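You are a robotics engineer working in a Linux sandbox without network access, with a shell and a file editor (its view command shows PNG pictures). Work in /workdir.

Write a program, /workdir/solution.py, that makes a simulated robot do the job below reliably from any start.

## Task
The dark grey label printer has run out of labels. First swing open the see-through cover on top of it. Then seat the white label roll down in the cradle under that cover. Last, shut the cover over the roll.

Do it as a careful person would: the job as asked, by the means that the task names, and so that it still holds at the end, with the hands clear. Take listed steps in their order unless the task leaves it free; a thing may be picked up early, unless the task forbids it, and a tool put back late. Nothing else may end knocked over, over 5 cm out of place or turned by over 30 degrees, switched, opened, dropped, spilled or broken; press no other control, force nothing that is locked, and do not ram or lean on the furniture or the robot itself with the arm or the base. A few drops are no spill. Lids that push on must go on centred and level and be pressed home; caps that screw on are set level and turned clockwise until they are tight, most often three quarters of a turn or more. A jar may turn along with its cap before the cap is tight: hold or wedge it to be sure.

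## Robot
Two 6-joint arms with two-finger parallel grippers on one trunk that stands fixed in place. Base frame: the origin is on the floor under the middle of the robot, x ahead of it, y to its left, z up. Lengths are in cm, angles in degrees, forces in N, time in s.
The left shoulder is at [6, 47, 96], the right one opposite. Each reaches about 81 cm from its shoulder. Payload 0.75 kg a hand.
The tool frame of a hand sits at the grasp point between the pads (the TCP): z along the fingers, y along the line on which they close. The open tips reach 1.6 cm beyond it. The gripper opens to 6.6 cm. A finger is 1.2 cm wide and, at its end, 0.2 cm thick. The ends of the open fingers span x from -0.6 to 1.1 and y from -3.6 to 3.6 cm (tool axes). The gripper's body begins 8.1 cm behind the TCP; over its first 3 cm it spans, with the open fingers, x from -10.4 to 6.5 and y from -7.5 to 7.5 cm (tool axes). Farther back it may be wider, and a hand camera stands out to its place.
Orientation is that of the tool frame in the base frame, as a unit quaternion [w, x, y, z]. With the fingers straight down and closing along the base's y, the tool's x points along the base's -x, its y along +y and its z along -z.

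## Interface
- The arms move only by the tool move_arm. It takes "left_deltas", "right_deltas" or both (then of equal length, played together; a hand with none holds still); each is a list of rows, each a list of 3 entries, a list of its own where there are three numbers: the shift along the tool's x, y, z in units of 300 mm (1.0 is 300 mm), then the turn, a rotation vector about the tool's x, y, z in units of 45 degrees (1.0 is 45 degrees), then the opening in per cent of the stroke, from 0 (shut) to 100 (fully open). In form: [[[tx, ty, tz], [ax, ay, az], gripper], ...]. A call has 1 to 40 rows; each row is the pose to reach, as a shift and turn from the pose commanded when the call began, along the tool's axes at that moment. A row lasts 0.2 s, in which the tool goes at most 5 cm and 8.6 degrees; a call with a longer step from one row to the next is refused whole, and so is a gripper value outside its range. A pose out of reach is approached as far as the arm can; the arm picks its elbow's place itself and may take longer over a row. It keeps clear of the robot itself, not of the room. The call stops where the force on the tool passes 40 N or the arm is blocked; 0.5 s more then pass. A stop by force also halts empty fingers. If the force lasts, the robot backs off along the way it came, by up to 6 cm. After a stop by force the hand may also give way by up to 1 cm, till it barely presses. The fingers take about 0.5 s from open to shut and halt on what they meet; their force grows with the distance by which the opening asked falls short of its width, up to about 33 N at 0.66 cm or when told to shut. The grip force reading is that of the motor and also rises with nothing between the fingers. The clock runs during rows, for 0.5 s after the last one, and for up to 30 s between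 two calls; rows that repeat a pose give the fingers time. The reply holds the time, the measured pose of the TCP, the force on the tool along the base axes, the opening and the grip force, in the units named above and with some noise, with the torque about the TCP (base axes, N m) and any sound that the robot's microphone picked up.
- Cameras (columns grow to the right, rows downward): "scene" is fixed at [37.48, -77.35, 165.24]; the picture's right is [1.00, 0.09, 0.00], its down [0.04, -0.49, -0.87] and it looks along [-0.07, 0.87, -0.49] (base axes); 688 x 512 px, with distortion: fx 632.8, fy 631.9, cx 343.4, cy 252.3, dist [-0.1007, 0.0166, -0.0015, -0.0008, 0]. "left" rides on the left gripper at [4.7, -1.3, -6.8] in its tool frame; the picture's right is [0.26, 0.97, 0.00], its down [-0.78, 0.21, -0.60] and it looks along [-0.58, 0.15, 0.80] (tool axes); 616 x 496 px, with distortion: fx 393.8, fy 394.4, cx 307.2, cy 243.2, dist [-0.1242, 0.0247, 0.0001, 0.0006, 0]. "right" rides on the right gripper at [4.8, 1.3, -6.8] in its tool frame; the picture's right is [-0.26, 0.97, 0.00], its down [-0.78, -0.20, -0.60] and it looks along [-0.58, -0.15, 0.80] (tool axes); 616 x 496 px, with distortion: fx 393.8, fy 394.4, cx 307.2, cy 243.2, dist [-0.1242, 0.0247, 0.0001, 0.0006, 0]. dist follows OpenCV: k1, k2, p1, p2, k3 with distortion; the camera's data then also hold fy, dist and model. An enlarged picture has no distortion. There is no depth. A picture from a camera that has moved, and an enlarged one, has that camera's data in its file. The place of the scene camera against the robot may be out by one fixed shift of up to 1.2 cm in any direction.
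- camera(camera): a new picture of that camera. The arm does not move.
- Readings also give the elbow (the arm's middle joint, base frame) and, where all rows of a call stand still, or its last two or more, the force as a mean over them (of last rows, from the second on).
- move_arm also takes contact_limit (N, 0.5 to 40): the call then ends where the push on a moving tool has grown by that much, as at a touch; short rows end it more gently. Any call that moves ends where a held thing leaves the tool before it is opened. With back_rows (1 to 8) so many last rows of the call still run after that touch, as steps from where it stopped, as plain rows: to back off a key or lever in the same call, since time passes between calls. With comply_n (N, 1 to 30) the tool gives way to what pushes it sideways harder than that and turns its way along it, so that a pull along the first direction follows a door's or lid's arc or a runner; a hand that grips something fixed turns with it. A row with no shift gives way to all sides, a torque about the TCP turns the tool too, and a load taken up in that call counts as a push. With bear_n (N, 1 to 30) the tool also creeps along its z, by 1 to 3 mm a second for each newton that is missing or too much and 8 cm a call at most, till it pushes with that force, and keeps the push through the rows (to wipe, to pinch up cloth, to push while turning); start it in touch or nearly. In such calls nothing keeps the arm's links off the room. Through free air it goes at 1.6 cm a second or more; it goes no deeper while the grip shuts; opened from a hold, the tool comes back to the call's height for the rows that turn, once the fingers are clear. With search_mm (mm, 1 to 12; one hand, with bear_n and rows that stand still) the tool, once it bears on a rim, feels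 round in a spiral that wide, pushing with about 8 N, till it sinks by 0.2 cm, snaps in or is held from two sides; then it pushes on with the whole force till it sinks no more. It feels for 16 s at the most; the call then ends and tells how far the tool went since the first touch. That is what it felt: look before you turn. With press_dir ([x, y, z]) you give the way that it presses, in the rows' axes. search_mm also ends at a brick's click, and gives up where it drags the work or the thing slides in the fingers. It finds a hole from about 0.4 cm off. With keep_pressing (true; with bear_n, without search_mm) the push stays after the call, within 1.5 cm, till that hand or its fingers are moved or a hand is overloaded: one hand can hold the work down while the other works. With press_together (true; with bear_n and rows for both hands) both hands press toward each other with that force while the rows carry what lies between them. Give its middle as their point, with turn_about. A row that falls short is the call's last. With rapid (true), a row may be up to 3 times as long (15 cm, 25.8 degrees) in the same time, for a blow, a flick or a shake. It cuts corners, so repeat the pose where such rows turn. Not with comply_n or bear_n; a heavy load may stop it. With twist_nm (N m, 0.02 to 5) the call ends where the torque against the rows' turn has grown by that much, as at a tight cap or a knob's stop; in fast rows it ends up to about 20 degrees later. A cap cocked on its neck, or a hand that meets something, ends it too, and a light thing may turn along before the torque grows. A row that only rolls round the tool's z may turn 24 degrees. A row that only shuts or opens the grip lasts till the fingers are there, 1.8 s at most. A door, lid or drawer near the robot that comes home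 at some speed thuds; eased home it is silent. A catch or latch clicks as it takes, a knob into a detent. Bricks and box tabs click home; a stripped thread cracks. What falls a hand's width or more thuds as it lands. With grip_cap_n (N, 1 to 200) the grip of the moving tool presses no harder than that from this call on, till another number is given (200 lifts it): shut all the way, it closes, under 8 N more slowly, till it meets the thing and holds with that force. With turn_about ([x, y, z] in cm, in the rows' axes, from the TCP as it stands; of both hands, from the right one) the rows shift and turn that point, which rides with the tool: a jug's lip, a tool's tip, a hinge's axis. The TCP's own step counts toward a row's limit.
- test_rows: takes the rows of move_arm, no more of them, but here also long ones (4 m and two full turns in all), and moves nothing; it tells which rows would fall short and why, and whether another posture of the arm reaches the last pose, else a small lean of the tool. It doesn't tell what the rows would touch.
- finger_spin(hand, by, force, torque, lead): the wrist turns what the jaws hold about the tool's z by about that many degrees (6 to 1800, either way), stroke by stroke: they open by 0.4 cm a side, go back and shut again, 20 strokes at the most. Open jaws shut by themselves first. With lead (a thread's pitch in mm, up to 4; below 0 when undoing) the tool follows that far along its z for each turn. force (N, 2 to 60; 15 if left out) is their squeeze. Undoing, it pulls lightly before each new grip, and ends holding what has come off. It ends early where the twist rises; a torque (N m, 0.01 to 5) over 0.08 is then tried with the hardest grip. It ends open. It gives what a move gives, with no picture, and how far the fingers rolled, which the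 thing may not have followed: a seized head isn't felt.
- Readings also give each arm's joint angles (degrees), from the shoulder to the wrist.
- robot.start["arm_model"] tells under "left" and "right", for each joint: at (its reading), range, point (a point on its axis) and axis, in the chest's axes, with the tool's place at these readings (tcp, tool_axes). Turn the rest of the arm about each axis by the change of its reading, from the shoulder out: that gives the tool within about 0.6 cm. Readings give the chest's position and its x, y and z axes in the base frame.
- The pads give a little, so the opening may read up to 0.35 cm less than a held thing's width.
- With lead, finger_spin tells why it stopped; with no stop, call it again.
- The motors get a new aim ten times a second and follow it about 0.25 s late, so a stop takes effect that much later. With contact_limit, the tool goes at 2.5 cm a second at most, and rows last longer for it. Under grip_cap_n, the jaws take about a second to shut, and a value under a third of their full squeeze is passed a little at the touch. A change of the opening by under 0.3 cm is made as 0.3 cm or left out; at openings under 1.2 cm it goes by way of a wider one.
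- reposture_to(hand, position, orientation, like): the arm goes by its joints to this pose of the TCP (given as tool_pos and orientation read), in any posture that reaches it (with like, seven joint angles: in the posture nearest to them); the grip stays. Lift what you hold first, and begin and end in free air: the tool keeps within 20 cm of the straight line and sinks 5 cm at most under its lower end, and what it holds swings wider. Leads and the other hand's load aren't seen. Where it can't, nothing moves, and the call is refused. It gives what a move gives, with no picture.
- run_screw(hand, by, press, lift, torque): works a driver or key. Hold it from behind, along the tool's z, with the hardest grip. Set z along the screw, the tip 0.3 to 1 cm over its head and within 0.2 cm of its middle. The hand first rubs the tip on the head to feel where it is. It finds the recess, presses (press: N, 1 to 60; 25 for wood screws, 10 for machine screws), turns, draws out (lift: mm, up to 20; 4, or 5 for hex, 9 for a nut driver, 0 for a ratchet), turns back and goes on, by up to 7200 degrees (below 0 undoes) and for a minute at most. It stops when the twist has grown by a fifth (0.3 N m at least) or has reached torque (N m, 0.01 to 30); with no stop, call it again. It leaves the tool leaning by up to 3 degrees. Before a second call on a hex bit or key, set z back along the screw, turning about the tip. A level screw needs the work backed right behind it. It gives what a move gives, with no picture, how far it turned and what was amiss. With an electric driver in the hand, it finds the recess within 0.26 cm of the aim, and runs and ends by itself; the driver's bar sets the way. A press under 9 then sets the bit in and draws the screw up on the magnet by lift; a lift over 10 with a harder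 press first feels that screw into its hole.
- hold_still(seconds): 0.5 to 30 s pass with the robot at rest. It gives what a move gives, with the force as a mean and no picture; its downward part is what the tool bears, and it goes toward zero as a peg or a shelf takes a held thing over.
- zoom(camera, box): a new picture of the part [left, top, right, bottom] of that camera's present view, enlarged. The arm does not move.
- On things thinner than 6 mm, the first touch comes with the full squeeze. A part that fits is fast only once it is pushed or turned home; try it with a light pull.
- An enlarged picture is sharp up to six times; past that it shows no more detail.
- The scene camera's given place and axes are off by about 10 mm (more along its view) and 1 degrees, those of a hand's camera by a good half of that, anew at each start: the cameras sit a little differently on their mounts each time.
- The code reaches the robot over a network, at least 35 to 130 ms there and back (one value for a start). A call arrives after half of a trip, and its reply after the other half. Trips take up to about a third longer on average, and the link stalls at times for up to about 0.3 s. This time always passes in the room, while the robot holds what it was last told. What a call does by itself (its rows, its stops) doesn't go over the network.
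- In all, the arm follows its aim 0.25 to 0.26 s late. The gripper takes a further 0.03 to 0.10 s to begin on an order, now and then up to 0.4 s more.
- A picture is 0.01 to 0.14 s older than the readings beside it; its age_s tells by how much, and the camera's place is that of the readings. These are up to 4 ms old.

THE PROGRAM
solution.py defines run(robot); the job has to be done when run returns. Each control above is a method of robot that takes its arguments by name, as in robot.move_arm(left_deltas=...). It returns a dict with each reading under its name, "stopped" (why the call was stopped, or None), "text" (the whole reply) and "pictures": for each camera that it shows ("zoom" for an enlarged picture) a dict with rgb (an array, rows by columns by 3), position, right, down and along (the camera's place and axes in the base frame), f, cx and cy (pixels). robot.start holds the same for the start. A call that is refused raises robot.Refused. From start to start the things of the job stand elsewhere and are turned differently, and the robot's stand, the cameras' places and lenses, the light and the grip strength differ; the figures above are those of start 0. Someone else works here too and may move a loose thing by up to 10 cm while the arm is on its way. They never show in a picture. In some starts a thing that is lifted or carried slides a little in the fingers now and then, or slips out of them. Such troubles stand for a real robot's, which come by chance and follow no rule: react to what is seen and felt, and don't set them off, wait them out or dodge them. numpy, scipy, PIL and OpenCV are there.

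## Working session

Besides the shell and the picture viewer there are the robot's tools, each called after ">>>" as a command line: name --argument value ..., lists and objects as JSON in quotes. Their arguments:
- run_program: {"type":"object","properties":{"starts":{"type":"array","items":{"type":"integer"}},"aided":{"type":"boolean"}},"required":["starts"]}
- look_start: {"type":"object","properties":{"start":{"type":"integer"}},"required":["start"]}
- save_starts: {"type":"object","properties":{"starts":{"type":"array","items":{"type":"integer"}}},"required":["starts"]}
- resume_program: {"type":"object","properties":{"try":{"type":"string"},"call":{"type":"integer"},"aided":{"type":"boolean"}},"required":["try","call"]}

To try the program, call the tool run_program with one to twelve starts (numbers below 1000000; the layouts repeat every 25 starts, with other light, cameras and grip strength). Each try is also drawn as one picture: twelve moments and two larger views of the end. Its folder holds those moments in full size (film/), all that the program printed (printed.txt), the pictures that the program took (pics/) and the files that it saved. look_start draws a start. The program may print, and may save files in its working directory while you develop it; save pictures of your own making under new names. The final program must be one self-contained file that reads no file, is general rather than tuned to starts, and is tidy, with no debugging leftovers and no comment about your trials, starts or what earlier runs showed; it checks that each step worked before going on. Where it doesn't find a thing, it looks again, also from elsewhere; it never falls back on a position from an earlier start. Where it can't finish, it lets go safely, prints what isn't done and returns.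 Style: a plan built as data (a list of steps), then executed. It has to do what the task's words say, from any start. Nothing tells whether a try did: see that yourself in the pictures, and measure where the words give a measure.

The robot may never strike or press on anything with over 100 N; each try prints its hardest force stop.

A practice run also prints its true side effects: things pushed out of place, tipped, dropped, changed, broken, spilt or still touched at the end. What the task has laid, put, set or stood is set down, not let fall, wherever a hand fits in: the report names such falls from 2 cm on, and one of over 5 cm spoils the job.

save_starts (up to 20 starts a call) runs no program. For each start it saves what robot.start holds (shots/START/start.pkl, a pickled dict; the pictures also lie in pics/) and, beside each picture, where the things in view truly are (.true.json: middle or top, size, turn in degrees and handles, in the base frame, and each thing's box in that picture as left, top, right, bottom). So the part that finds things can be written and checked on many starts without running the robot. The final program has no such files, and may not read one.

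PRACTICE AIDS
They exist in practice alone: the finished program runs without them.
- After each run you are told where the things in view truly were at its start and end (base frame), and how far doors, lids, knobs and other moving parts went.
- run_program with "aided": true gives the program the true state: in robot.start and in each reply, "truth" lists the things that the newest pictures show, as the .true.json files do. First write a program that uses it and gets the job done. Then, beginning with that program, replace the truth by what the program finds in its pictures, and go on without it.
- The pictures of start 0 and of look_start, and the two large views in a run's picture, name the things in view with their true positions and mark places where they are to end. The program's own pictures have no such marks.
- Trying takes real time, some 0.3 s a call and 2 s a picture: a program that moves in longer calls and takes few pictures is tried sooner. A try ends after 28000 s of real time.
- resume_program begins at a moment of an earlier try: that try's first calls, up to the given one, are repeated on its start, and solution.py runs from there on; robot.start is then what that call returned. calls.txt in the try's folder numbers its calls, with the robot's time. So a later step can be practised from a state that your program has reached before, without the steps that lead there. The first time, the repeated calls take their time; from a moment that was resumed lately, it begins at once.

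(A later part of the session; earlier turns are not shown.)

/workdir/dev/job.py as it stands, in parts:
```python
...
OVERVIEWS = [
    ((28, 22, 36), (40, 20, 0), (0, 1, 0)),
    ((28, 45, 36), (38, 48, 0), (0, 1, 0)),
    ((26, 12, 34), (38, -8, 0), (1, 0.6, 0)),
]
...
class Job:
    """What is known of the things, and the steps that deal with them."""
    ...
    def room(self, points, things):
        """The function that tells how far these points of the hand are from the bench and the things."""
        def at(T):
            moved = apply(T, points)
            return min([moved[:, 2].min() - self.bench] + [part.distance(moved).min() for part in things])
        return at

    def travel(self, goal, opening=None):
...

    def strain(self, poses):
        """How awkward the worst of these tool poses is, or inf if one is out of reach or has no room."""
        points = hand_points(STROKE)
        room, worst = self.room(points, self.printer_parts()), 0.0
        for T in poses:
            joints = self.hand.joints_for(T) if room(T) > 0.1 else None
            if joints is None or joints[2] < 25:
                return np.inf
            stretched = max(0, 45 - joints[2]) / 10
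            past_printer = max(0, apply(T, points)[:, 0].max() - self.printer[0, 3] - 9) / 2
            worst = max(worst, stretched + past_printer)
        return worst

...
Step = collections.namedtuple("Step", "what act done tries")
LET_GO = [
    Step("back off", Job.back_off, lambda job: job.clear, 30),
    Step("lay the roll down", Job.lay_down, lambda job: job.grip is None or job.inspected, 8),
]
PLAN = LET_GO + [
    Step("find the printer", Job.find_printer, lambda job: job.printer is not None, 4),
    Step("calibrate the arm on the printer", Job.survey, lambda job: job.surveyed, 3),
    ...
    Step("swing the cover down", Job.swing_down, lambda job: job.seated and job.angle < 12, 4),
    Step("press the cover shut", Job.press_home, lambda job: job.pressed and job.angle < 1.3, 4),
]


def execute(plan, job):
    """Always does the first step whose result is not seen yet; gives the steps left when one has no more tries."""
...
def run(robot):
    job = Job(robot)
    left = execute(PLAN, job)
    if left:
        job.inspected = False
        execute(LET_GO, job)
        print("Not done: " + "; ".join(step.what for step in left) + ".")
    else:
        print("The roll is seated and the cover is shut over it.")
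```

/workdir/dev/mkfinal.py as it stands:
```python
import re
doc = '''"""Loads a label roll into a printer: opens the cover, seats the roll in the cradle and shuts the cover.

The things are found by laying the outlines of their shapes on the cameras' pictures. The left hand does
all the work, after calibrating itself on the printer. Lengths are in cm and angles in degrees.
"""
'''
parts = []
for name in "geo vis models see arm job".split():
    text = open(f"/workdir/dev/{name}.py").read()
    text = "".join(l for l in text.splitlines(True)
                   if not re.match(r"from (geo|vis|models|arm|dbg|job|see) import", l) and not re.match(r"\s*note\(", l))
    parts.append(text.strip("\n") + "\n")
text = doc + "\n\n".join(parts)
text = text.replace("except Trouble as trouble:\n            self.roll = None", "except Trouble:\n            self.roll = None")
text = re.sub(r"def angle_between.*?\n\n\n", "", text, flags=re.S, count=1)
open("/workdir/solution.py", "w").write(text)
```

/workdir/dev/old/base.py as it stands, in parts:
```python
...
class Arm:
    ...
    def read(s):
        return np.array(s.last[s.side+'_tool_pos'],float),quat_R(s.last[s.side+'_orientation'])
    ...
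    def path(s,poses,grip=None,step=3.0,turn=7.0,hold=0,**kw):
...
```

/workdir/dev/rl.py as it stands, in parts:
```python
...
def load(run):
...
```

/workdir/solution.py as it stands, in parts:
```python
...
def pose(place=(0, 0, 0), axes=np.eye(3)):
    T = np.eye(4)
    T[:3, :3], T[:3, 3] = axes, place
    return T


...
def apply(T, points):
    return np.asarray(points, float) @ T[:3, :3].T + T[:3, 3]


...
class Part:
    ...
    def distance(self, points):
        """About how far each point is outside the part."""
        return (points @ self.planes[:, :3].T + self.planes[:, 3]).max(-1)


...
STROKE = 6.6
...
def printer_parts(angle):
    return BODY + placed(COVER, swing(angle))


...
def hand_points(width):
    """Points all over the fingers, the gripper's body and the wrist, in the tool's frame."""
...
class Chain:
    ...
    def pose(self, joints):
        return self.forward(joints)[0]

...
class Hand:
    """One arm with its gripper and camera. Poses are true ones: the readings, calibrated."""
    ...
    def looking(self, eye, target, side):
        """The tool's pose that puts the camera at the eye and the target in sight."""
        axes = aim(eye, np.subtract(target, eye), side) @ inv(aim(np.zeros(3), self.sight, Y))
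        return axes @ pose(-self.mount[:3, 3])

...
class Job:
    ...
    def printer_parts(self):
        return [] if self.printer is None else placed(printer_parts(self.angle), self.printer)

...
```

View /workdir/runs/026_start22/film.png

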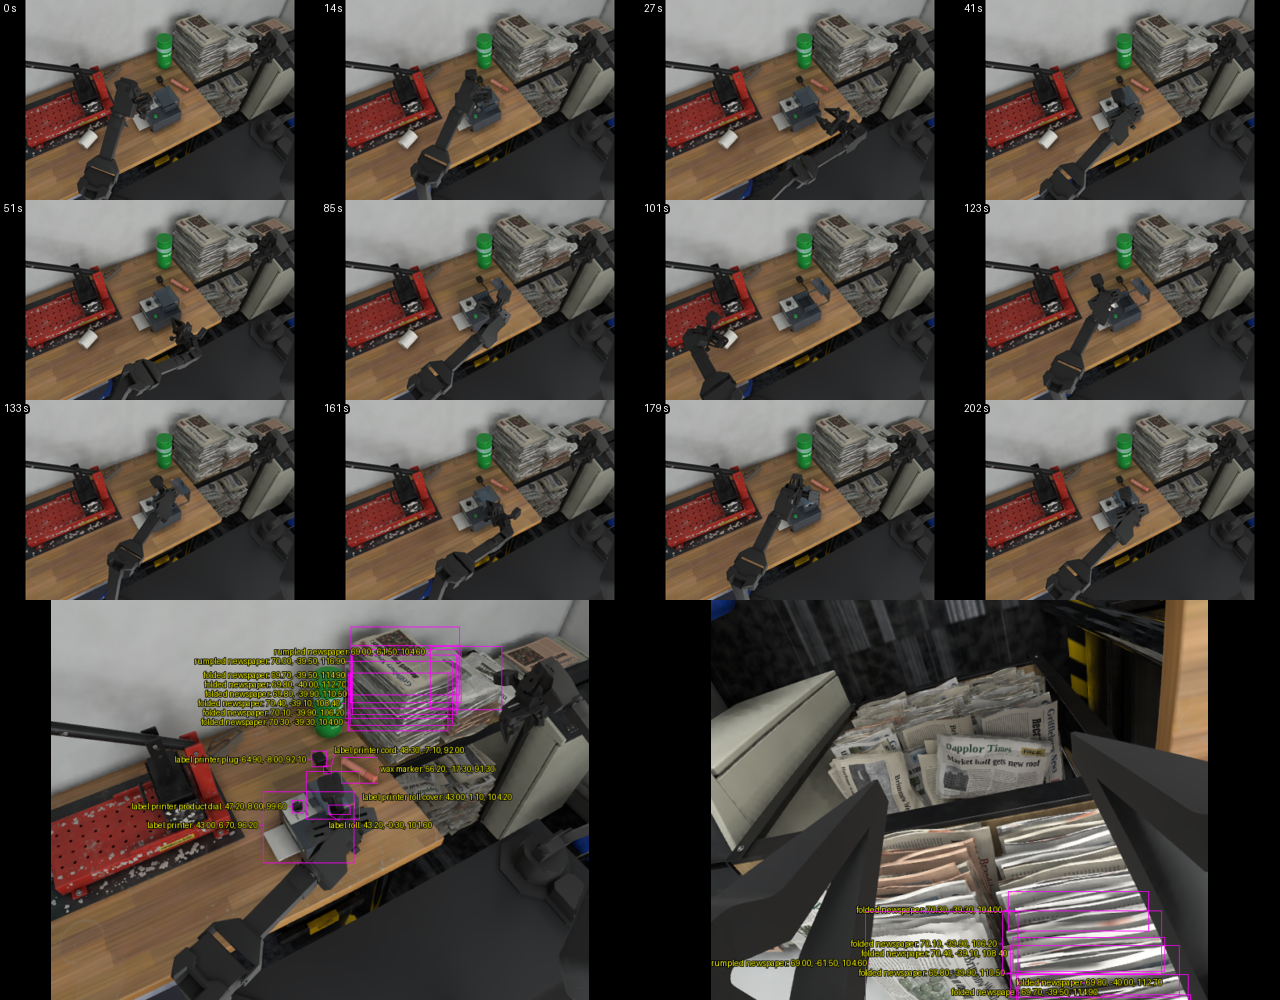

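```bash
cd /workdir/runs; for d in 026_*; do echo $d; cat $d/printed.txt; done; ls 026_start22 026_start22/film
```

```text
026_start20
The roll is seated and the cover is shut over it.
026_start202
The roll is seated and the cover is shut over it.
026_start21
The roll is seated and the cover is shut over it.
026_start22
The roll is seated and the cover is shut over it.
026_start23
The roll is seated and the cover is shut over it.
026_start235
The roll is seated and the cover is shut over it.
026_start24
The roll is seated and the cover is shut over it.
026_start263
The roll is seated and the cover is shut over it.
026_start290
The roll is seated and the cover is shut over it.
026_start318
The roll is seated and the cover is shut over it.
026_start22:
calls.txt
film
film.png
pics
printed.txt
solution.py

026_start22/film:
00_0s.png
01_14s.png
02_27s.png
03_41s.png
04_51s.png
05_85s.png
06_101s.png
07_123s.png
08_133s.png
09_161s.png
10_179s.png
11_202s.png
```

```bash
cd /workdir; export OMP_NUM_THREADS=1; python3 - <<'EOF'
import glob,cv2,numpy as np,json,os
tiles=[]
for d in sorted(glob.glob('runs/026_*')):
    f=sorted(glob.glob(d+'/pics/*left*.png'))[-1]
    im=cv2.resize(cv2.imread(f),(370,298)); cv2.putText(im,d.split('_')[-1],(5,20),0,0.6,(0,255,255),2); tiles.append(im)
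tiles+= [np.zeros_like(tiles[0])]*(12-len(tiles))
cv2.imwrite('v/a.png',np.vstack([np.hstack(tiles[i:i+4]) for i in (0,4,8)]))
EOF
tail -3 runs/026_start22/calls.txt | cut -c1-400
python3 - <<'EOF'
import sys; sys.path.insert(0,'/workdir')
import solution as S, pickle, glob, numpy as np
st=pickle.load(open(sorted(glob.glob('/workdir/shots/*/start.pkl'))[0],'rb'))
class R: start=st
h=S.Hand(R,'left')
T=h.looking(*S.AT_CRADLE)
print(T[:3,3])
p=S.apply(T,S.hand_points(6.6))
print([round(float(part.distance(p).min()),1) for part in S.printer_parts(0)])
EOF
```

```text
75 201.2 s move_arm
76 202.0 s move_arm
77 202.2 s camera
[-12.09097032   9.80723762  11.61465571]
[9.7, 9.7, 10.4, 14.7, 9.7, 12.7, 9.0, 16.0, 4.7, 4.7, 9.5, 6.5, 15.3]
```

View /workdir/v/a.png

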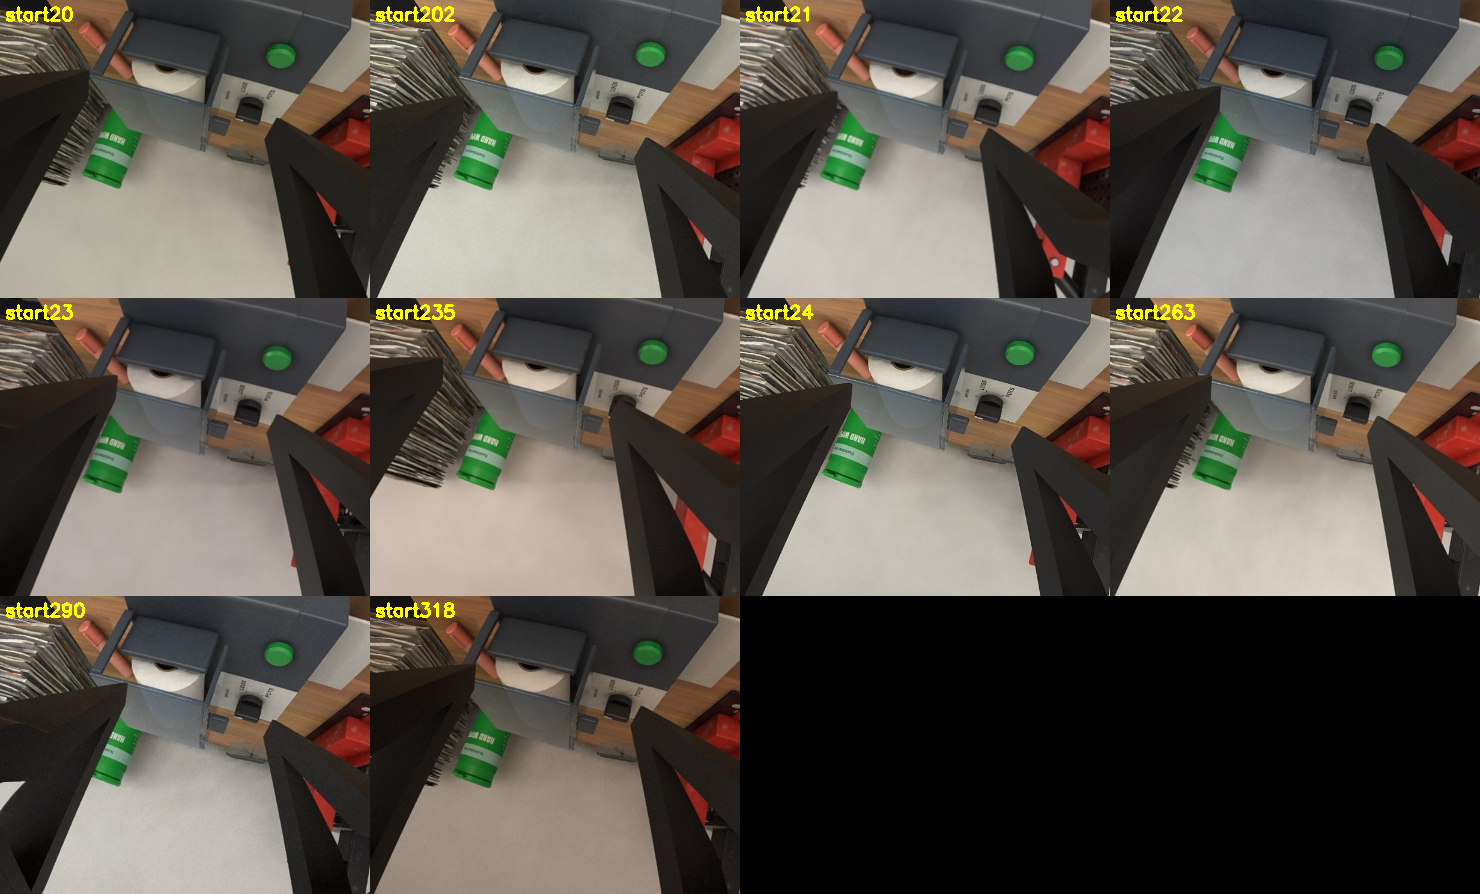

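```bash
cd /workdir/dev; python3 - <<'EOF'
s=open('job.py').read()
s=s.replace('''    def strain(self, poses):
''','''    def clearance(self):
        return self.room(hand_points(STROKE), self.printer_parts())(self.hand.pose)

    def withdraw(self):
        self.travel(pose(self.bench * Z) @ self.hand.looking(*OVERVIEWS[1]), STROKE)

    def strain(self, poses):
''')
s=s.replace('''PLAN = LET_GO + [
''','''WITHDRAW = Step("take the hand clear", Job.withdraw, lambda job: job.clearance() > 12, 2)
PLAN = LET_GO + [
''')
s=s.replace('''job.pressed and job.angle < 1.3, 4),
]''','''job.pressed and job.angle < 1.3, 4),
    WITHDRAW,
]''')
s=s.replace('''        execute(LET_GO, job)
        print("Not done: " + "; ".join(step.what for step in left) + ".")''','''        execute(LET_GO + [WITHDRAW], job)
        print("Not done: " + "; ".join(step.what for step in left if not step.done(job)) + ".")''')
open('job.py','w').write(s)
EOF
python3 mkfinal.py; python3 -m py_compile ../solution.py; diff final_v1.py ../solution.py; tail -50 ../solution.py
```

```text
850a851,856
>     def clearance(self):
>         return self.room(hand_points(STROKE), self.printer_parts())(self.hand.pose)
> 
>     def withdraw(self):
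>         self.travel(pose(self.bench * Z) @ self.hand.looking(*OVERVIEWS[1]), STROKE)
> 
1183a1190
> WITHDRAW = Step("take the hand clear", Job.withdraw, lambda job: job.clearance() > 12, 2)
1194a1202
>     WITHDRAW,
1216,1217c1224,1225
<         execute(LET_GO, job)
<         print("Not done: " + "; ".join(step.what for step in left) + ".")
---
>         execute(LET_GO + [WITHDRAW], job)
>         print("Not done: " + "; ".join(step.what for step in left if not step.done(job)) + ".")
        hand.set_fingers(0 if at_cover else STROKE)
        hand.retreat(-6 * hand.pose[:3, 2])


# ---------------------------------------------------------------- the plan

Step = collections.namedtuple("Step", "what act done tries")

LET_GO = [
    Step("back off", Job.back_off, lambda job: job.clear, 30),
    Step("lay the roll down", Job.lay_down, lambda job: job.grip is None or job.inspected, 8),
]
WITHDRAW = Step("take the hand clear", Job.withdraw, lambda job: job.clearance() > 12, 2)
PLAN = LET_GO + [
    Step("find the printer", Job.find_printer, lambda job: job.printer is not None, 4),
    Step("calibrate the arm on the printer", Job.survey, lambda job: job.surveyed, 3),
    Step("look at the cover and the cradle", Job.inspect, lambda job: job.inspected, 20),
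    Step("free the cover from its catch", Job.unlatch, lambda job: job.angle > 4 or job.seated, 4),
    Step("swing the cover open", Job.swing_open, lambda job: job.angle > 85 or job.seated, 4),
    Step("find the roll", Job.find_roll, lambda job: job.roll is not None or job.grip is not None, 6),
    Step("pick up the roll", Job.pick_up, lambda job: job.grip is not None or job.seated, 8),
    Step("seat the roll in the cradle", Job.seat_roll, lambda job: job.seated, 6),
    Step("swing the cover down", Job.swing_down, lambda job: job.seated and job.angle < 12, 4),
    Step("press the cover shut", Job.press_home, lambda job: job.pressed and job.angle < 1.3, 4),
    WITHDRAW,
]


def execute(plan, job):
    """Always does the first step whose result is not seen yet; gives the steps left when one has no more tries."""
    tried = collections.Counter()
    while (left := [step for step in plan if not step.done(job)]) and tried[left[0]] < left[0].tries:
        tried[left[0]] += 1
        try:
            left[0].act(job)
        except (Trouble, job.robot.Refused) as trouble:
            print(f"Could not {left[0].what}: {trouble}")
            job.clear = job.inspected = False
    return left


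def run(robot):
    job = Job(robot)
    left = execute(PLAN, job)
    if left:
        job.inspected = False
        execute(LET_GO + [WITHDRAW], job)
        print("Not done: " + "; ".join(step.what for step in left if not step.done(job)) + ".")
    else:
        print("The roll is seated and the cover is shut over it.")
```

```bash
cd /workdir/dev; python3 - <<'EOF'
s=open('job.py').read()
s=s.replace('''WITHDRAW = Step("take the hand clear", Job.withdraw, lambda job: job.clearance() > 12, 2)
''','')
s=s.replace('''    WITHDRAW,
]''',''']
FINISH = LET_GO + [
    Step("take the hand clear", Job.withdraw, lambda job: job.clearance() > 12, 3),
]''')
a=s.index("def run(robot):")
s=s[:a]+'''def run(robot):
    job = Job(robot)
    left = execute(PLAN, job)
    job.inspected = False  # so that a roll still in the hand is laid down
    left += execute(FINISH, job)
    if left:
        print("Not done: " + "; ".join(step.what for step in left) + ".")
    else:
        print("The roll is seated and the cover is shut over it.")
'''
open('job.py','w').write(s)
EOF
python3 mkfinal.py; python3 -m py_compile ../solution.py; tail -48 ../solution.py; cp ../solution.py final_v2.py
```

```text
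# ---------------------------------------------------------------- the plan

Step = collections.namedtuple("Step", "what act done tries")

LET_GO = [
    Step("back off", Job.back_off, lambda job: job.clear, 30),
    Step("lay the roll down", Job.lay_down, lambda job: job.grip is None or job.inspected, 8),
]
PLAN = LET_GO + [
    Step("find the printer", Job.find_printer, lambda job: job.printer is not None, 4),
    Step("calibrate the arm on the printer", Job.survey, lambda job: job.surveyed, 3),
    Step("look at the cover and the cradle", Job.inspect, lambda job: job.inspected, 20),
    Step("free the cover from its catch", Job.unlatch, lambda job: job.angle > 4 or job.seated, 4),
    Step("swing the cover open", Job.swing_open, lambda job: job.angle > 85 or job.seated, 4),
    Step("find the roll", Job.find_roll, lambda job: job.roll is not None or job.grip is not None, 6),
    Step("pick up the roll", Job.pick_up, lambda job: job.grip is not None or job.seated, 8),
    Step("seat the roll in the cradle", Job.seat_roll, lambda job: job.seated, 6),
    Step("swing the cover down", Job.swing_down, lambda job: job.seated and job.angle < 12, 4),
    Step("press the cover shut", Job.press_home, lambda job: job.pressed and job.angle < 1.3, 4),
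]
FINISH = LET_GO + [
    Step("take the hand clear", Job.withdraw, lambda job: job.clearance() > 12, 3),
]


def execute(plan, job):
    """Always does the first step whose result is not seen yet; gives the steps left when one has no more tries."""
    tried = collections.Counter()
    while (left := [step for step in plan if not step.done(job)]) and tried[left[0]] < left[0].tries:
        tried[left[0]] += 1
        try:
            left[0].act(job)
        except (Trouble, job.robot.Refused) as trouble:
            print(f"Could not {left[0].what}: {trouble}")
            job.clear = job.inspected = False
    return left


def run(robot):
    job = Job(robot)
    left = execute(PLAN, job)
    job.inspected = False  # so that a roll still in the hand is laid down
    left += execute(FINISH, job)
    if left:
        print("Not done: " + "; ".join(step.what for step in left) + ".")
    else:
        print("The roll is seated and the cover is shut over it.")
```

>>> run_program --starts '[400,401,403,404,405,406,407,408,409,411,412,414]'

```text
start 400: the program ran to its end; ended at 206 s after 78 calls; force stops 0; side effects: none; picture: runs/027_start400/film.png
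truly, at the start (base frame, cm): label printer roll cover middle [43.0, 6.1, 104.2], turned to -0.0 degrees (shut 0.0, open 90.0); label roll middle [37.4, 44.8, 93.1], turned -50.0 degrees; label printer print button middle [38.5, 13.5, 98.8], slid to -0.0 (shut 0.0, open 0.4); label printer product dial middle [47.2, 13.0, 99.6], turned to 0.0 degrees (shut 0.0, open 120.0); label printer middle [43.0, 11.7, 96.2], turned -180.0 degrees; folded newspaper middle [69.7, -34.5, 114.9], turned -90.0 degrees; folded newspaper middle [69.8, -35.0, 112.7], turned 88.0 degrees; folded newspaper middle [69.8, -34.9, 110.5], turned -92.0 degrees; rumpled newspaper middle [69.0, -56.5, 104.6], turned -90.0 degrees; rumpled newspaper middle [70.0, -34.5, 116.9], turned -87.0 degrees; folded newspaper middle [69.5, -56.6, 101.8], turned -90.0 degrees; folded newspaper middle [70.1, -34.9, 106.2], turned -88.0 degrees; folded newspaper middle [70.4, -34.1, 108.4], turned 90.0 degrees; folded newspaper middle [70.3, -34.3, 104.0], turned -92.0 degrees; folded newspaper middle [69.6, -57.1, 99.6], turned -88.0 degrees; folded newspaper middle [68.8, -57.1, 97.4], turned -88.0 degrees
truly, at the end (base frame, cm): label printer roll cover middle [43.0, 6.2, 104.2], turned to -0.0 degrees (shut 0.0, open 90.0); label roll middle [43.1, 4.8, 101.6], turned 0.0 degrees; briquette press ram middle [68.0, 40.5, 109.2], slid to 0.0 (shut -0.2, open 5.0); label printer print button middle [38.6, 13.6, 98.9], slid to -0.0 (shut 0.0, open 0.4); briquette press lever middle [68.0, 59.0, 132.4], turned to -0.0 degrees (shut 0.0, open 38.0); label printer product dial middle [47.3, 13.0, 99.6], turned to 0.0 degrees (shut 0.0, open 120.0); briquette mould middle [68.0, 42.5, 99.5], turned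 -90.0 degrees; folded newspaper middle [69.7, -34.5, 114.9], turned -90.0 degrees; folded newspaper middle [69.8, -35.0, 112.7], turned 88.0 degrees; folded newspaper middle [69.8, -34.9, 110.5], turned -92.0 degrees; rumpled newspaper middle [69.0, -56.5, 104.6], turned -90.0 degrees; rumpled newspaper middle [70.0, -34.5, 116.9], turned -87.0 degrees; folded newspaper middle [69.5, -56.6, 101.8], turned -90.0 degrees; folded newspaper middle [70.1, -34.9, 106.2], turned -88.0 degrees; folded newspaper middle [70.4, -34.1, 108.4], turned 90.0 degrees; folded newspaper middle [70.3, -34.3, 104.0], turned -92.0 degrees
truly, parts that move: label printer roll cover turns from 0 (shut) to 90 (open) degrees: -0 at the start, -0 to 88.7 on the way, -0 at the end; label printer print button slides from 0 (shut) to 4 (open) mm: -0 at the start, -0 to -0 on the way, -0 at the end; label printer product dial turns from 0 (shut) to 120 (open) degrees: 0 at the start, 0 to 0 on the way, 0 at the end; briquette press ram slides from -2 (shut) to 50 (open) mm: 0 at the start, 0 to 0 on the way, 0 at the end; wipes tub lid turns from 0 (shut) to 120 (open) degrees: -0 at the start, -0 to -0 on the way, -0 at the end; briquette press lever turns from 0 (shut) to 38 (open) degrees: -0 at the start, -0 to -0 on the way, -0 at the end
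The roll is seated and the cover is shut over it.

start 401: the program ran to its end; ended at 195 s after 73 calls; force stops 0; side effects: none; picture: runs/027_start401/film.png
truly, at the start (base frame, cm): label printer roll cover middle [48.0, 6.1, 104.2], turned to -0.0 degrees (shut 0.0, open 90.0); label roll middle [35.7, 30.7, 93.1], turned -27.0 degrees; label printer print button middle [43.5, 13.5, 98.8], slid to -0.0 (shut 0.0, open 0.4); label printer product dial middle [52.2, 13.0, 99.6], turned to 0.0 degrees (shut 0.0, open 120.0); label printer middle [48.0, 11.7, 96.2], turned -180.0 degrees; label printer cord middle [53.3, -2.1, 92.0]
truly, at the end (base frame, cm): label printer roll cover middle [48.0, 6.2, 104.2], turned to -0.0 degrees (shut 0.0, open 90.0); label roll middle [48.0, 4.7, 101.6], turned 0.0 degrees; label printer print button middle [43.5, 13.5, 98.9], slid to -0.0 (shut 0.0, open 0.4); briquette press ram middle [73.0, 40.5, 109.2], slid to 0.0 (shut -0.2, open 5.0); label printer product dial middle [52.2, 13.0, 99.6], turned to 0.0 degrees (shut 0.0, open 120.0); briquette press lever middle [73.0, 59.0, 132.4], turned to -0.0 degrees (shut 0.0, open 38.0)
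truly, parts that move: label printer roll cover turns from 0 (shut) to 90 (open) degrees: -0 at the start, -0 to 87.1 on the way, -0 at the end; label printer print button slides from 0 (shut) to 4 (open) mm: -0 at the start, -0 to -0 on the way, -0 at the end; label printer product dial turns from 0 (shut) to 120 (open) degrees: 0 at the start, 0 to 0 on the way, 0 at the end; briquette press ram slides from -2 (shut) to 50 (open) mm: 0 at the start, 0 to 0 on the way, 0 at the end; wipes tub lid turns from 0 (shut) to 120 (open) degrees: -0 at the start, -0 to -0 on the way, -0 at the end; briquette press lever turns from 0 (shut) to 38 (open) degrees: -0 at the start, -0 to -0 on the way, -0 at the end
The roll is seated and the cover is shut over it.

start 403: the program ran to its end; ended at 192 s after 78 calls; force stops 0; side effects: none; picture: runs/027_start403/film.png
truly, at the start (base frame, cm): label printer roll cover middle [48.0, 6.1, 104.2], turned to -0.0 degrees (shut 0.0, open 90.0); label roll middle [43.9, 44.0, 93.1], turned 59.0 degrees; label printer roll cradle top [48.0, 4.8, 98.5], turned -180.0 degrees; label printer print button middle [43.5, 13.5, 98.8], slid to -0.0 (shut 0.0, open 0.4); label printer product dial middle [52.2, 13.0, 99.6], turned to 0.0 degrees (shut 0.0, open 120.0); label printer middle [48.0, 11.7, 96.2], turned -180.0 degrees
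truly, at the end (base frame, cm): label printer roll cover middle [48.0, 6.1, 104.2], turned to -0.0 degrees (shut 0.0, open 90.0); label roll middle [48.0, 4.7, 101.6], turned 0.0 degrees; label printer roll cradle top [48.0, 4.8, 98.5], turned -180.0 degrees; label printer print button middle [43.5, 13.4, 98.9], slid to -0.0 (shut 0.0, open 0.4); briquette press ram middle [73.0, 40.5, 109.2], slid to 0.0 (shut -0.2, open 5.0); label printer product dial middle [52.2, 13.0, 99.6], turned to 0.0 degrees (shut 0.0, open 120.0); briquette press lever middle [73.0, 59.0, 132.4], turned to -0.0 degrees (shut 0.0, open 38.0)
truly, parts that move: label printer roll cover turns from 0 (shut) to 90 (open) degrees: -0 at the start, -0 to 87.9 on the way, -0 at the end; label printer print button slides from 0 (shut) to 4 (open) mm: -0 at the start, -0 to -0 on the way, -0 at the end; label printer product dial turns from 0 (shut) to 120 (open) degrees: 0 at the start, 0 to 0 on the way, 0 at the end; briquette press ram slides from -2 (shut) to 50 (open) mm: 0 at the start, 0 to 0 on the way, 0 at the end; wipes tub lid turns from 0 (shut) to 120 (open) degrees: -0 at the start, -0 to -0 on the way, -0 at the end; briquette press lever turns from 0 (shut) to 38 (open) degrees: -0 at the start, -0 to -0 on the way, -0 at the end
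The roll is seated and the cover is shut over it.

start 404: the program ran to its end; ended at 190 s after 75 calls; force stops 0; side effects: none; picture: runs/027_start404/film.png
truly, at the start (base frame, cm): label printer roll cover middle [43.0, 6.1, 104.2], turned to -0.0 degrees (shut 0.0, open 90.0); label roll middle [36.8, 32.1, 93.1], turned -122.0 degrees; label printer print button middle [38.5, 13.5, 98.8], slid to -0.0 (shut 0.0, open 0.4); label printer product dial middle [47.2, 13.0, 99.6], turned to 0.0 degrees (shut 0.0, open 120.0); label printer middle [43.0, 11.7, 96.2], turned -180.0 degrees; label printer cord middle [48.3, -2.1, 92.0]; folded newspaper middle [69.7, -34.5, 114.9], turned -90.0 degrees; folded newspaper middle [69.8, -35.0, 112.7], turned 88.0 degrees; folded newspaper middle [69.8, -34.9, 110.5], turned -92.0 degrees; rumpled newspaper middle [70.0, -34.5, 116.9], turned -87.0 degrees; rumpled newspaper middle [69.0, -56.5, 104.6], turned -90.0 degrees; folded newspaper middle [70.1, -34.9, 106.2], turned -88.0 degrees; folded newspaper middle [70.4, -34.1, 108.4], turned 90.0 degrees; folded newspaper middle [69.5, -56.6, 101.8], turned -90.0 degrees; folded newspaper middle [70.3, -34.3, 104.0], turned -92.0 degrees; folded newspaper middle [69.6, -57.1, 99.6], turned -88.0 degrees
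truly, at the end (base frame, cm): label printer roll cover middle [43.0, 6.1, 104.2], turned to -0.0 degrees (shut 0.0, open 90.0); label roll middle [43.0, 4.7, 101.6], turned -180.0 degrees; briquette press ram middle [68.0, 40.5, 109.2], slid to 0.0 (shut -0.2, open 5.0); label printer print button middle [38.5, 13.5, 98.9], slid to -0.0 (shut 0.0, open 0.4); briquette press lever middle [68.0, 59.0, 132.4], turned to -0.0 degrees (shut 0.0, open 38.0); label printer product dial middle [47.2, 13.0, 99.6], turned to 0.0 degrees (shut 0.0, open 120.0); briquette mould middle [68.0, 42.5, 99.5], turned -90.0 degrees; folded newspaper middle [69.7, -34.5, 114.9], turned -90.0 degrees; folded newspaper middle [69.8, -35.0, 112.7], turned 88.0 degrees; folded newspaper middle [69.8, -34.9, 110.5], turned -92.0 degrees; rumpled newspaper middle [70.0, -34.5, 116.9], turned -87.0 degrees; rumpled newspaper middle [69.0, -56.5, 104.6], turned -90.0 degrees; folded newspaper middle [70.1, -34.9, 106.2], turned -88.0 degrees; folded newspaper middle [70.4, -34.1, 108.4], turned 90.0 degrees; folded newspaper middle [69.5, -56.6, 101.8], turned -90.0 degrees; folded newspaper middle [70.3, -34.3, 104.0], turned -92.0 degrees
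truly, parts that move: label printer roll cover turns from 0 (shut) to 90 (open) degrees: -0 at the start, -0 to 86.8 on the way, -0 at the end; label printer print button slides from 0 (shut) to 4 (open) mm: -0 at the start, -0 to -0 on the way, -0 at the end; label printer product dial turns from 0 (shut) to 120 (open) degrees: 0 at the start, 0 to 0 on the way, 0 at the end; briquette press ram slides from -2 (shut) to 50 (open) mm: 0 at the start, 0 to 0 on the way, 0 at the end; wipes tub lid turns from 0 (shut) to 120 (open) degrees: -0 at the start, -0 to -0 on the way, -0 at the end; briquette press lever turns from 0 (shut) to 38 (open) degrees: -0 at the start, -0 to -0 on the way, -0 at the end
The roll is seated and the cover is shut over it.

start 405: the program ran to its end; ended at 181 s after 76 calls; force stops 0; side effects: none; picture: runs/027_start405/film.png
truly, at the start (base frame, cm): label printer roll cover middle [48.0, 6.1, 104.2], turned to -0.0 degrees (shut 0.0, open 90.0); label roll middle [46.5, 41.9, 93.1], turned -169.0 degrees; label printer print button middle [43.5, 13.5, 98.8], slid to -0.0 (shut 0.0, open 0.4); label printer product dial middle [52.2, 13.0, 99.6], turned to 0.0 degrees (shut 0.0, open 120.0); label printer middle [48.0, 11.7, 96.2], turned -180.0 degrees
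truly, at the end (base frame, cm): label printer roll cover middle [48.0, 6.2, 104.2], turned to -0.0 degrees (shut 0.0, open 90.0); label roll middle [47.8, 4.8, 101.6], turned -180.0 degrees; label printer print button middle [43.5, 13.5, 98.9], slid to -0.0 (shut 0.0, open 0.4); briquette press ram middle [73.0, 40.5, 109.2], slid to 0.0 (shut -0.2, open 5.0); label printer product dial middle [52.2, 13.0, 99.6], turned to 0.0 degrees (shut 0.0, open 120.0)
truly, parts that move: label printer roll cover turns from 0 (shut) to 90 (open) degrees: -0 at the start, -0 to 88 on the way, -0 at the end; label printer print button slides from 0 (shut) to 4 (open) mm: -0 at the start, -0 to -0 on the way, -0 at the end; label printer product dial turns from 0 (shut) to 120 (open) degrees: 0 at the start, 0 to 0 on the way, 0 at the end; briquette press ram slides from -2 (shut) to 50 (open) mm: 0 at the start, 0 to 0 on the way, 0 at the end; wipes tub lid turns from 0 (shut) to 120 (open) degrees: -0 at the start, -0 to -0 on the way, -0 at the end
The roll is seated and the cover is shut over it.

start 406: the program ran to its end; ended at 207 s after 82 calls; force stops 0; side effects: none; picture: runs/027_start406/film.png
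truly, at the start (base frame, cm): label printer roll cover middle [48.0, 1.1, 104.2], turned to -0.0 degrees (shut 0.0, open 90.0); label roll middle [35.6, 34.5, 93.1], turned 73.0 degrees; label printer roll cradle top [48.0, -0.2, 98.5], turned -180.0 degrees; label printer product dial middle [52.2, 8.0, 99.6], turned to 0.0 degrees (shut 0.0, open 120.0); label printer middle [48.0, 6.7, 96.2], turned -180.0 degrees
truly, at the end (base frame, cm): label printer roll cover middle [48.0, 1.1, 104.2], turned to -0.0 degrees (shut 0.0, open 90.0); label roll middle [48.1, -0.1, 101.6], turned -180.0 degrees; label printer roll cradle top [48.0, -0.2, 98.5], turned -180.0 degrees; label printer print button middle [43.5, 8.5, 98.9], slid to -0.0 (shut 0.0, open 0.4); briquette press ram middle [73.0, 35.5, 109.2], slid to 0.0 (shut -0.2, open 5.0)
truly, parts that move: label printer roll cover turns from 0 (shut) to 90 (open) degrees: -0 at the start, -0 to 87.5 on the way, -0 at the end; label printer product dial turns from 0 (shut) to 120 (open) degrees: 0 at the start, 0 to 0 on the way, 0 at the end; briquette press ram slides from -2 (shut) to 50 (open) mm: 0 at the start, 0 to 0 on the way, 0 at the end; label printer print button slides from 0 (shut) to 4 (open) mm: -0 at the start, -0 to -0 on the way, -0 at the end; wipes tub lid turns from 0 (shut) to 120 (open) degrees: -0 at the start, -0 to -0 on the way, -0 at the end
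The roll is seated and the cover is shut over it.

start 407: the program ran to its end; ended at 191 s after 74 calls; force stops 0; side effects: none; picture: runs/027_start407/film.png
truly, at the start (base frame, cm): label printer roll cover middle [43.0, 6.1, 104.2], turned to -0.0 degrees (shut 0.0, open 90.0); label roll middle [34.6, 37.1, 93.1], turned 57.0 degrees; label printer print button middle [38.5, 13.5, 98.8], slid to -0.0 (shut 0.0, open 0.4); label printer product dial middle [47.2, 13.0, 99.6], turned to 0.0 degrees (shut 0.0, open 120.0); label printer middle [43.0, 11.7, 96.2], turned -180.0 degrees; folded newspaper middle [69.7, -34.5, 114.9], turned -90.0 degrees; folded newspaper middle [69.8, -35.0, 112.7], turned 88.0 degrees; rumpled newspaper middle [69.0, -56.5, 104.6], turned -90.0 degrees; folded newspaper middle [69.8, -34.9, 110.5], turned -92.0 degrees; rumpled newspaper middle [70.0, -34.5, 116.9], turned -87.0 degrees; folded newspaper middle [69.5, -56.6, 101.8], turned -90.0 degrees; folded newspaper middle [70.1, -34.9, 106.2], turned -88.0 degrees; folded newspaper middle [70.4, -34.1, 108.4], turned 90.0 degrees; folded newspaper middle [69.6, -57.1, 99.6], turned -88.0 degrees; folded newspaper middle [70.3, -34.3, 104.0], turned -92.0 degrees; folded newspaper middle [68.8, -57.1, 97.4], turned -88.0 degrees
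truly, at the end (base frame, cm): label printer roll cover middle [43.0, 6.1, 104.2], turned to -0.0 degrees (shut 0.0, open 90.0); label roll middle [43.0, 4.6, 101.6], turned 0.0 degrees; briquette press ram middle [68.0, 40.5, 109.2], slid to 0.0 (shut -0.2, open 5.0); briquette press lever middle [68.0, 59.0, 132.4], turned to -0.0 degrees (shut 0.0, open 38.0); label printer print button middle [38.5, 13.5, 98.9], slid to -0.0 (shut 0.0, open 0.4); briquette mould middle [68.0, 42.5, 99.5], turned -90.0 degrees; folded newspaper middle [69.7, -34.5, 114.9], turned -90.0 degrees; folded newspaper middle [69.8, -35.0, 112.7], turned 88.0 degrees; folded newspaper middle [69.8, -34.9, 110.5], turned -92.0 degrees; rumpled newspaper middle [69.0, -56.5, 104.6], turned -90.0 degrees; rumpled newspaper middle [70.0, -34.5, 116.9], turned -87.0 degrees; label printer product dial middle [47.2, 13.0, 99.6], turned to 0.0 degrees (shut 0.0, open 120.0); folded newspaper middle [69.5, -56.6, 101.8], turned -90.0 degrees; folded newspaper middle [70.1, -34.9, 106.2], turned -88.0 degrees; folded newspaper middle [70.4, -34.1, 108.4], turned 90.0 degrees; folded newspaper middle [70.3, -34.3, 104.0], turned -92.0 degrees
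truly, parts that move: label printer roll cover turns from 0 (shut) to 90 (open) degrees: -0 at the start, -0 to 87.1 on the way, -0 at the end; label printer print button slides from 0 (shut) to 4 (open) mm: -0 at the start, -0 to -0 on the way, -0 at the end; label printer product dial turns from 0 (shut) to 120 (open) degrees: 0 at the start, 0 to 0 on the way, 0 at the end; briquette press ram slides from -2 (shut) to 50 (open) mm: 0 at the start, 0 to 0 on the way, 0 at the end; wipes tub lid turns from 0 (shut) to 120 (open) degrees: -0 at the start, -0 to -0 on the way, -0 at the end; briquette press lever turns from 0 (shut) to 38 (open) degrees: -0 at the start, -0 to -0 on the way, -0 at the end
The roll is seated and the cover is shut over it.

start 408: the program ran to its end; ended at 188 s after 79 calls; force stops 0; side effects: none; picture: runs/027_start408/film.png
truly, at the start (base frame, cm): label printer roll cover middle [48.0, 1.1, 104.2], turned to -0.0 degrees (shut 0.0, open 90.0); label roll middle [46.5, 32.6, 93.1], turned -159.0 degrees; label printer print button middle [43.5, 8.5, 98.8], slid to -0.0 (shut 0.0, open 0.4)
truly, at the end (base frame, cm): label printer roll cover middle [48.0, 1.1, 104.2], turned to -0.0 degrees (shut 0.0, open 90.0); label roll middle [47.9, -0.3, 101.6], turned -180.0 degrees; briquette press ram middle [73.0, 35.5, 109.2], slid to 0.0 (shut -0.2, open 5.0); briquette press lever middle [73.0, 54.0, 132.4], turned to -0.0 degrees (shut 0.0, open 38.0); briquette mould middle [73.0, 37.5, 99.5], turned -90.0 degrees; label printer print button middle [43.5, 8.5, 98.9], slid to -0.0 (shut 0.0, open 0.4)
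truly, parts that move: label printer roll cover turns from 0 (shut) to 90 (open) degrees: -0 at the start, -0 to 87.6 on the way, -0 at the end; label printer print button slides from 0 (shut) to 4 (open) mm: -0 at the start, -0 to -0 on the way, -0 at the end; label printer product dial turns from 0 (shut) to 120 (open) degrees: 0 at the start, 0 to 0 on the way, 0 at the end; briquette press ram slides from -2 (shut) to 50 (open) mm: 0 at the start, 0 to 0 on the way, 0 at the end; wipes tub lid turns from 0 (shut) to 120 (open) degrees: -0 at the start, -0 to -0 on the way, -0 at the end; briquette press lever turns from 0 (shut) to 38 (open) degrees: -0 at the start, -0 to -0 on the way, -0 at the end
The roll is seated and the cover is shut over it.

start 409: the program ran to its end; ended at 182 s after 73 calls; force stops 0; side effects: none; picture: runs/027_start409/film.png
truly, at the start (base frame, cm): label printer roll cover middle [48.0, 6.1, 104.2], turned to -0.0 degrees (shut 0.0, open 90.0); label roll middle [50.1, 33.5, 93.1], turned -172.0 degrees; label printer roll cradle top [48.0, 4.8, 98.5], turned -180.0 degrees; label printer print button middle [43.5, 13.5, 98.8], slid to -0.0 (shut 0.0, open 0.4); label printer product dial middle [52.2, 13.0, 99.6], turned to 0.0 degrees (shut 0.0, open 120.0); label printer middle [48.0, 11.7, 96.2], turned -180.0 degrees
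truly, at the end (base frame, cm): label printer roll cover middle [48.0, 6.1, 104.2], turned to -0.0 degrees (shut 0.0, open 90.0); label roll middle [48.1, 4.6, 101.6], turned -180.0 degrees; label printer print button middle [43.5, 13.5, 98.9], slid to -0.0 (shut 0.0, open 0.4); briquette press ram middle [73.0, 40.5, 109.2], slid to 0.0 (shut -0.2, open 5.0); label printer product dial middle [52.2, 13.0, 99.6], turned to 0.0 degrees (shut 0.0, open 120.0); briquette press lever middle [73.0, 59.0, 132.4], turned to -0.0 degrees (shut 0.0, open 38.0); briquette mould middle [73.0, 42.5, 99.5], turned -90.0 degrees
truly, parts that move: label printer roll cover turns from 0 (shut) to 90 (open) degrees: -0 at the start, -0 to 88.3 on the way, -0 at the end; label printer print button slides from 0 (shut) to 4 (open) mm: -0 at the start, -0 to -0 on the way, -0 at the end; label printer product dial turns from 0 (shut) to 120 (open) degrees: 0 at the start, 0 to 0 on the way, 0 at the end; briquette press ram slides from -2 (shut) to 50 (open) mm: 0 at the start, 0 to 0 on the way, 0 at the end; wipes tub lid turns from 0 (shut) to 120 (open) degrees: -0 at the start, -0 to -0 on the way, -0 at the end; briquette press lever turns from 0 (shut) to 38 (open) degrees: -0 at the start, -0 to -0 on the way, -0 at the end
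The roll is seated and the cover is shut over it.

start 411: the program ran to its end; ended at 189 s after 77 calls; force stops 0; side effects: none; picture: runs/027_start411/film.png
truly, at the start (base frame, cm): label printer roll cover middle [48.0, 1.1, 104.2], turned to -0.0 degrees (shut 0.0, open 90.0); label roll middle [51.8, 29.5, 93.1], turned -7.0 degrees; label printer roll cradle top [48.0, -0.2, 98.5], turned -180.0 degrees; label printer print button middle [43.5, 8.5, 98.8], slid to -0.0 (shut 0.0, open 0.4); label printer product dial middle [52.2, 8.0, 99.6], turned to 0.0 degrees (shut 0.0, open 120.0); label printer middle [48.0, 6.7, 96.2], turned -180.0 degrees
truly, at the end (base frame, cm): label printer roll cover middle [48.0, 1.1, 104.2], turned to -0.0 degrees (shut 0.0, open 90.0); label roll middle [47.9, -0.2, 101.6], turned 0.0 degrees; label printer roll cradle top [48.0, -0.2, 98.5], turned -180.0 degrees; label printer print button middle [43.5, 8.4, 98.9], slid to -0.0 (shut 0.0, open 0.4); briquette press ram middle [73.0, 35.5, 109.2], slid to 0.0 (shut -0.2, open 5.0)
truly, parts that move: label printer roll cover turns from 0 (shut) to 90 (open) degrees: -0 at the start, -0 to 86.5 on the way, -0 at the end; label printer print button slides from 0 (shut) to 4 (open) mm: -0 at the start, -0 to -0 on the way, -0 at the end; label printer product dial turns from 0 (shut) to 120 (open) degrees: 0 at the start, 0 to 0 on the way, 0 at the end; briquette press ram slides from -2 (shut) to 50 (open) mm: 0 at the start, 0 to 0 on the way, 0 at the end; wipes tub lid turns from 0 (shut) to 120 (open) degrees: -0 at the start, -0 to -0 on the way, -0 at the end
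The roll is seated and the cover is shut over it.

start 412: the program ran to its end; ended at 195 s after 79 calls; force stops 0; side effects: none; picture: runs/027_start412/film.png
truly, at the start (base frame, cm): label printer roll cover middle [43.0, 1.1, 104.2], turned to -0.0 degrees (shut 0.0, open 90.0); label roll middle [43.8, 33.9, 93.1], turned 42.0 degrees; briquette press ram middle [68.0, 35.5, 109.2], slid to 0.0 (shut -0.2, open 5.0); folded newspaper middle [69.7, -39.5, 114.9], turned -90.0 degrees; folded newspaper middle [69.8, -40.0, 112.7], turned 88.0 degrees; folded newspaper middle [69.8, -39.9, 110.5], turned -92.0 degrees; rumpled newspaper middle [70.0, -39.5, 116.9], turned -87.0 degrees; folded newspaper middle [70.4, -39.1, 108.4], turned 90.0 degrees; folded newspaper middle [70.1, -39.9, 106.2], turned -88.0 degrees; briquette press lever middle [68.0, 54.0, 132.4], turned to -0.0 degrees (shut 0.0, open 38.0); folded newspaper middle [70.3, -39.3, 104.0], turned -92.0 degrees; label printer print button middle [38.5, 8.5, 98.8], slid to -0.0 (shut 0.0, open 0.4); briquette mould middle [68.0, 37.5, 99.5], turned -90.0 degrees; rumpled newspaper middle [69.0, -61.5, 104.6], turned -90.0 degrees; folded newspaper middle [70.4, -39.1, 101.8], turned 90.0 degrees; folded newspaper middle [70.3, -39.8, 99.6], turned 92.0 degrees
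truly, at the end (base frame, cm): label printer roll cover middle [43.0, 1.1, 104.2], turned to -0.0 degrees (shut 0.0, open 90.0); label roll middle [43.0, -0.1, 101.6], turned 0.0 degrees; folded newspaper middle [69.7, -39.5, 114.9], turned -90.0 degrees; briquette press lever middle [68.0, 54.0, 132.4], turned to -0.0 degrees (shut 0.0, open 38.0); briquette press ram middle [68.0, 35.5, 109.2], slid to 0.0 (shut -0.2, open 5.0); folded newspaper middle [69.8, -40.0, 112.7], turned 88.0 degrees; folded newspaper middle [69.8, -39.9, 110.5], turned -92.0 degrees; rumpled newspaper middle [70.0, -39.5, 116.9], turned -87.0 degrees; folded newspaper middle [70.4, -39.1, 108.4], turned 90.0 degrees; folded newspaper middle [70.1, -39.9, 106.2], turned -88.0 degrees; folded newspaper middle [70.3, -39.3, 104.0], turned -92.0 degrees; rumpled newspaper middle [69.0, -61.5, 104.6], turned -90.0 degrees; folded newspaper middle [70.4, -39.1, 101.8], turned 90.0 degrees; label printer print button middle [38.5, 8.5, 98.9], slid to -0.0 (shut 0.0, open 0.4); folded newspaper middle [70.3, -39.8, 99.6], turned 92.0 degrees; briquette mould middle [68.0, 37.5, 99.5], turned -90.0 degrees
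truly, parts that move: label printer roll cover turns from 0 (shut) to 90 (open) degrees: -0 at the start, -0 to 88.6 on the way, -0 at the end; briquette press ram slides from -2 (shut) to 50 (open) mm: 0 at the start, 0 to 0 on the way, 0 at the end; briquette press lever turns from 0 (shut) to 38 (open) degrees: -0 at the start, -0 to -0 on the way, -0 at the end; label printer print button slides from 0 (shut) to 4 (open) mm: -0 at the start, -0 to -0 on the way, -0 at the end; label printer product dial turns from 0 (shut) to 120 (open) degrees: 0 at the start, 0 to 0 on the way, 0 at the end; wipes tub lid turns from 0 (shut) to 120 (open) degrees: -0 at the start, -0 to -0 on the way, -0 at the end
The roll is seated and the cover is shut over it.

start 414: the program ran to its end; ended at 200 s after 77 calls; force stops 0; side effects: none; picture: runs/027_start414/film.png
truly, at the start (base frame, cm): label printer roll cover middle [48.0, 6.1, 104.2], turned to -0.0 degrees (shut 0.0, open 90.0); label roll middle [35.9, 42.0, 93.1], turned -34.0 degrees; label printer roll cradle top [48.0, 4.8, 98.5], turned -180.0 degrees; label printer print button middle [43.5, 13.5, 98.8], slid to -0.0 (shut 0.0, open 0.4); label printer product dial middle [52.2, 13.0, 99.6], turned to 0.0 degrees (shut 0.0, open 120.0); label printer middle [48.0, 11.7, 96.2], turned -180.0 degrees; label printer cord middle [53.3, -2.1, 92.0]
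truly, at the end (base frame, cm): label printer roll cover middle [48.0, 6.2, 104.2], turned to -0.0 degrees (shut 0.0, open 90.0); label roll middle [48.1, 4.8, 101.6], turned 0.0 degrees; label printer roll cradle top [48.0, 4.8, 98.5], turned -180.0 degrees; label printer print button middle [43.5, 13.5, 98.9], slid to -0.0 (shut 0.0, open 0.4); briquette press ram middle [73.0, 40.5, 109.2], slid to 0.0 (shut -0.2, open 5.0); briquette press lever middle [73.0, 59.0, 132.4], turned to -0.0 degrees (shut 0.0, open 38.0); label printer product dial middle [52.2, 13.0, 99.6], turned to 0.0 degrees (shut 0.0, open 120.0); briquette mould middle [73.0, 42.5, 99.5], turned -90.0 degrees
truly, parts that move: label printer roll cover turns from 0 (shut) to 90 (open) degrees: -0 at the start, -0 to 87.9 on the way, -0 at the end; label printer print button slides from 0 (shut) to 4 (open) mm: -0 at the start, -0 to -0 on the way, -0 at the end; label printer product dial turns from 0 (shut) to 120 (open) degrees: 0 at the start, 0 to 0 on the way, 0 at the end; briquette press ram slides from -2 (shut) to 50 (open) mm: 0 at the start, 0 to 0 on the way, 0 at the end; wipes tub lid turns from 0 (shut) to 120 (open) degrees: -0 at the start, -0 to -0 on the way, -0 at the end; briquette press lever turns from 0 (shut) to 38 (open) degrees: -0 at the start, -0 to -0 on the way, -0 at the end
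The roll is seated and the cover is shut over it.
```

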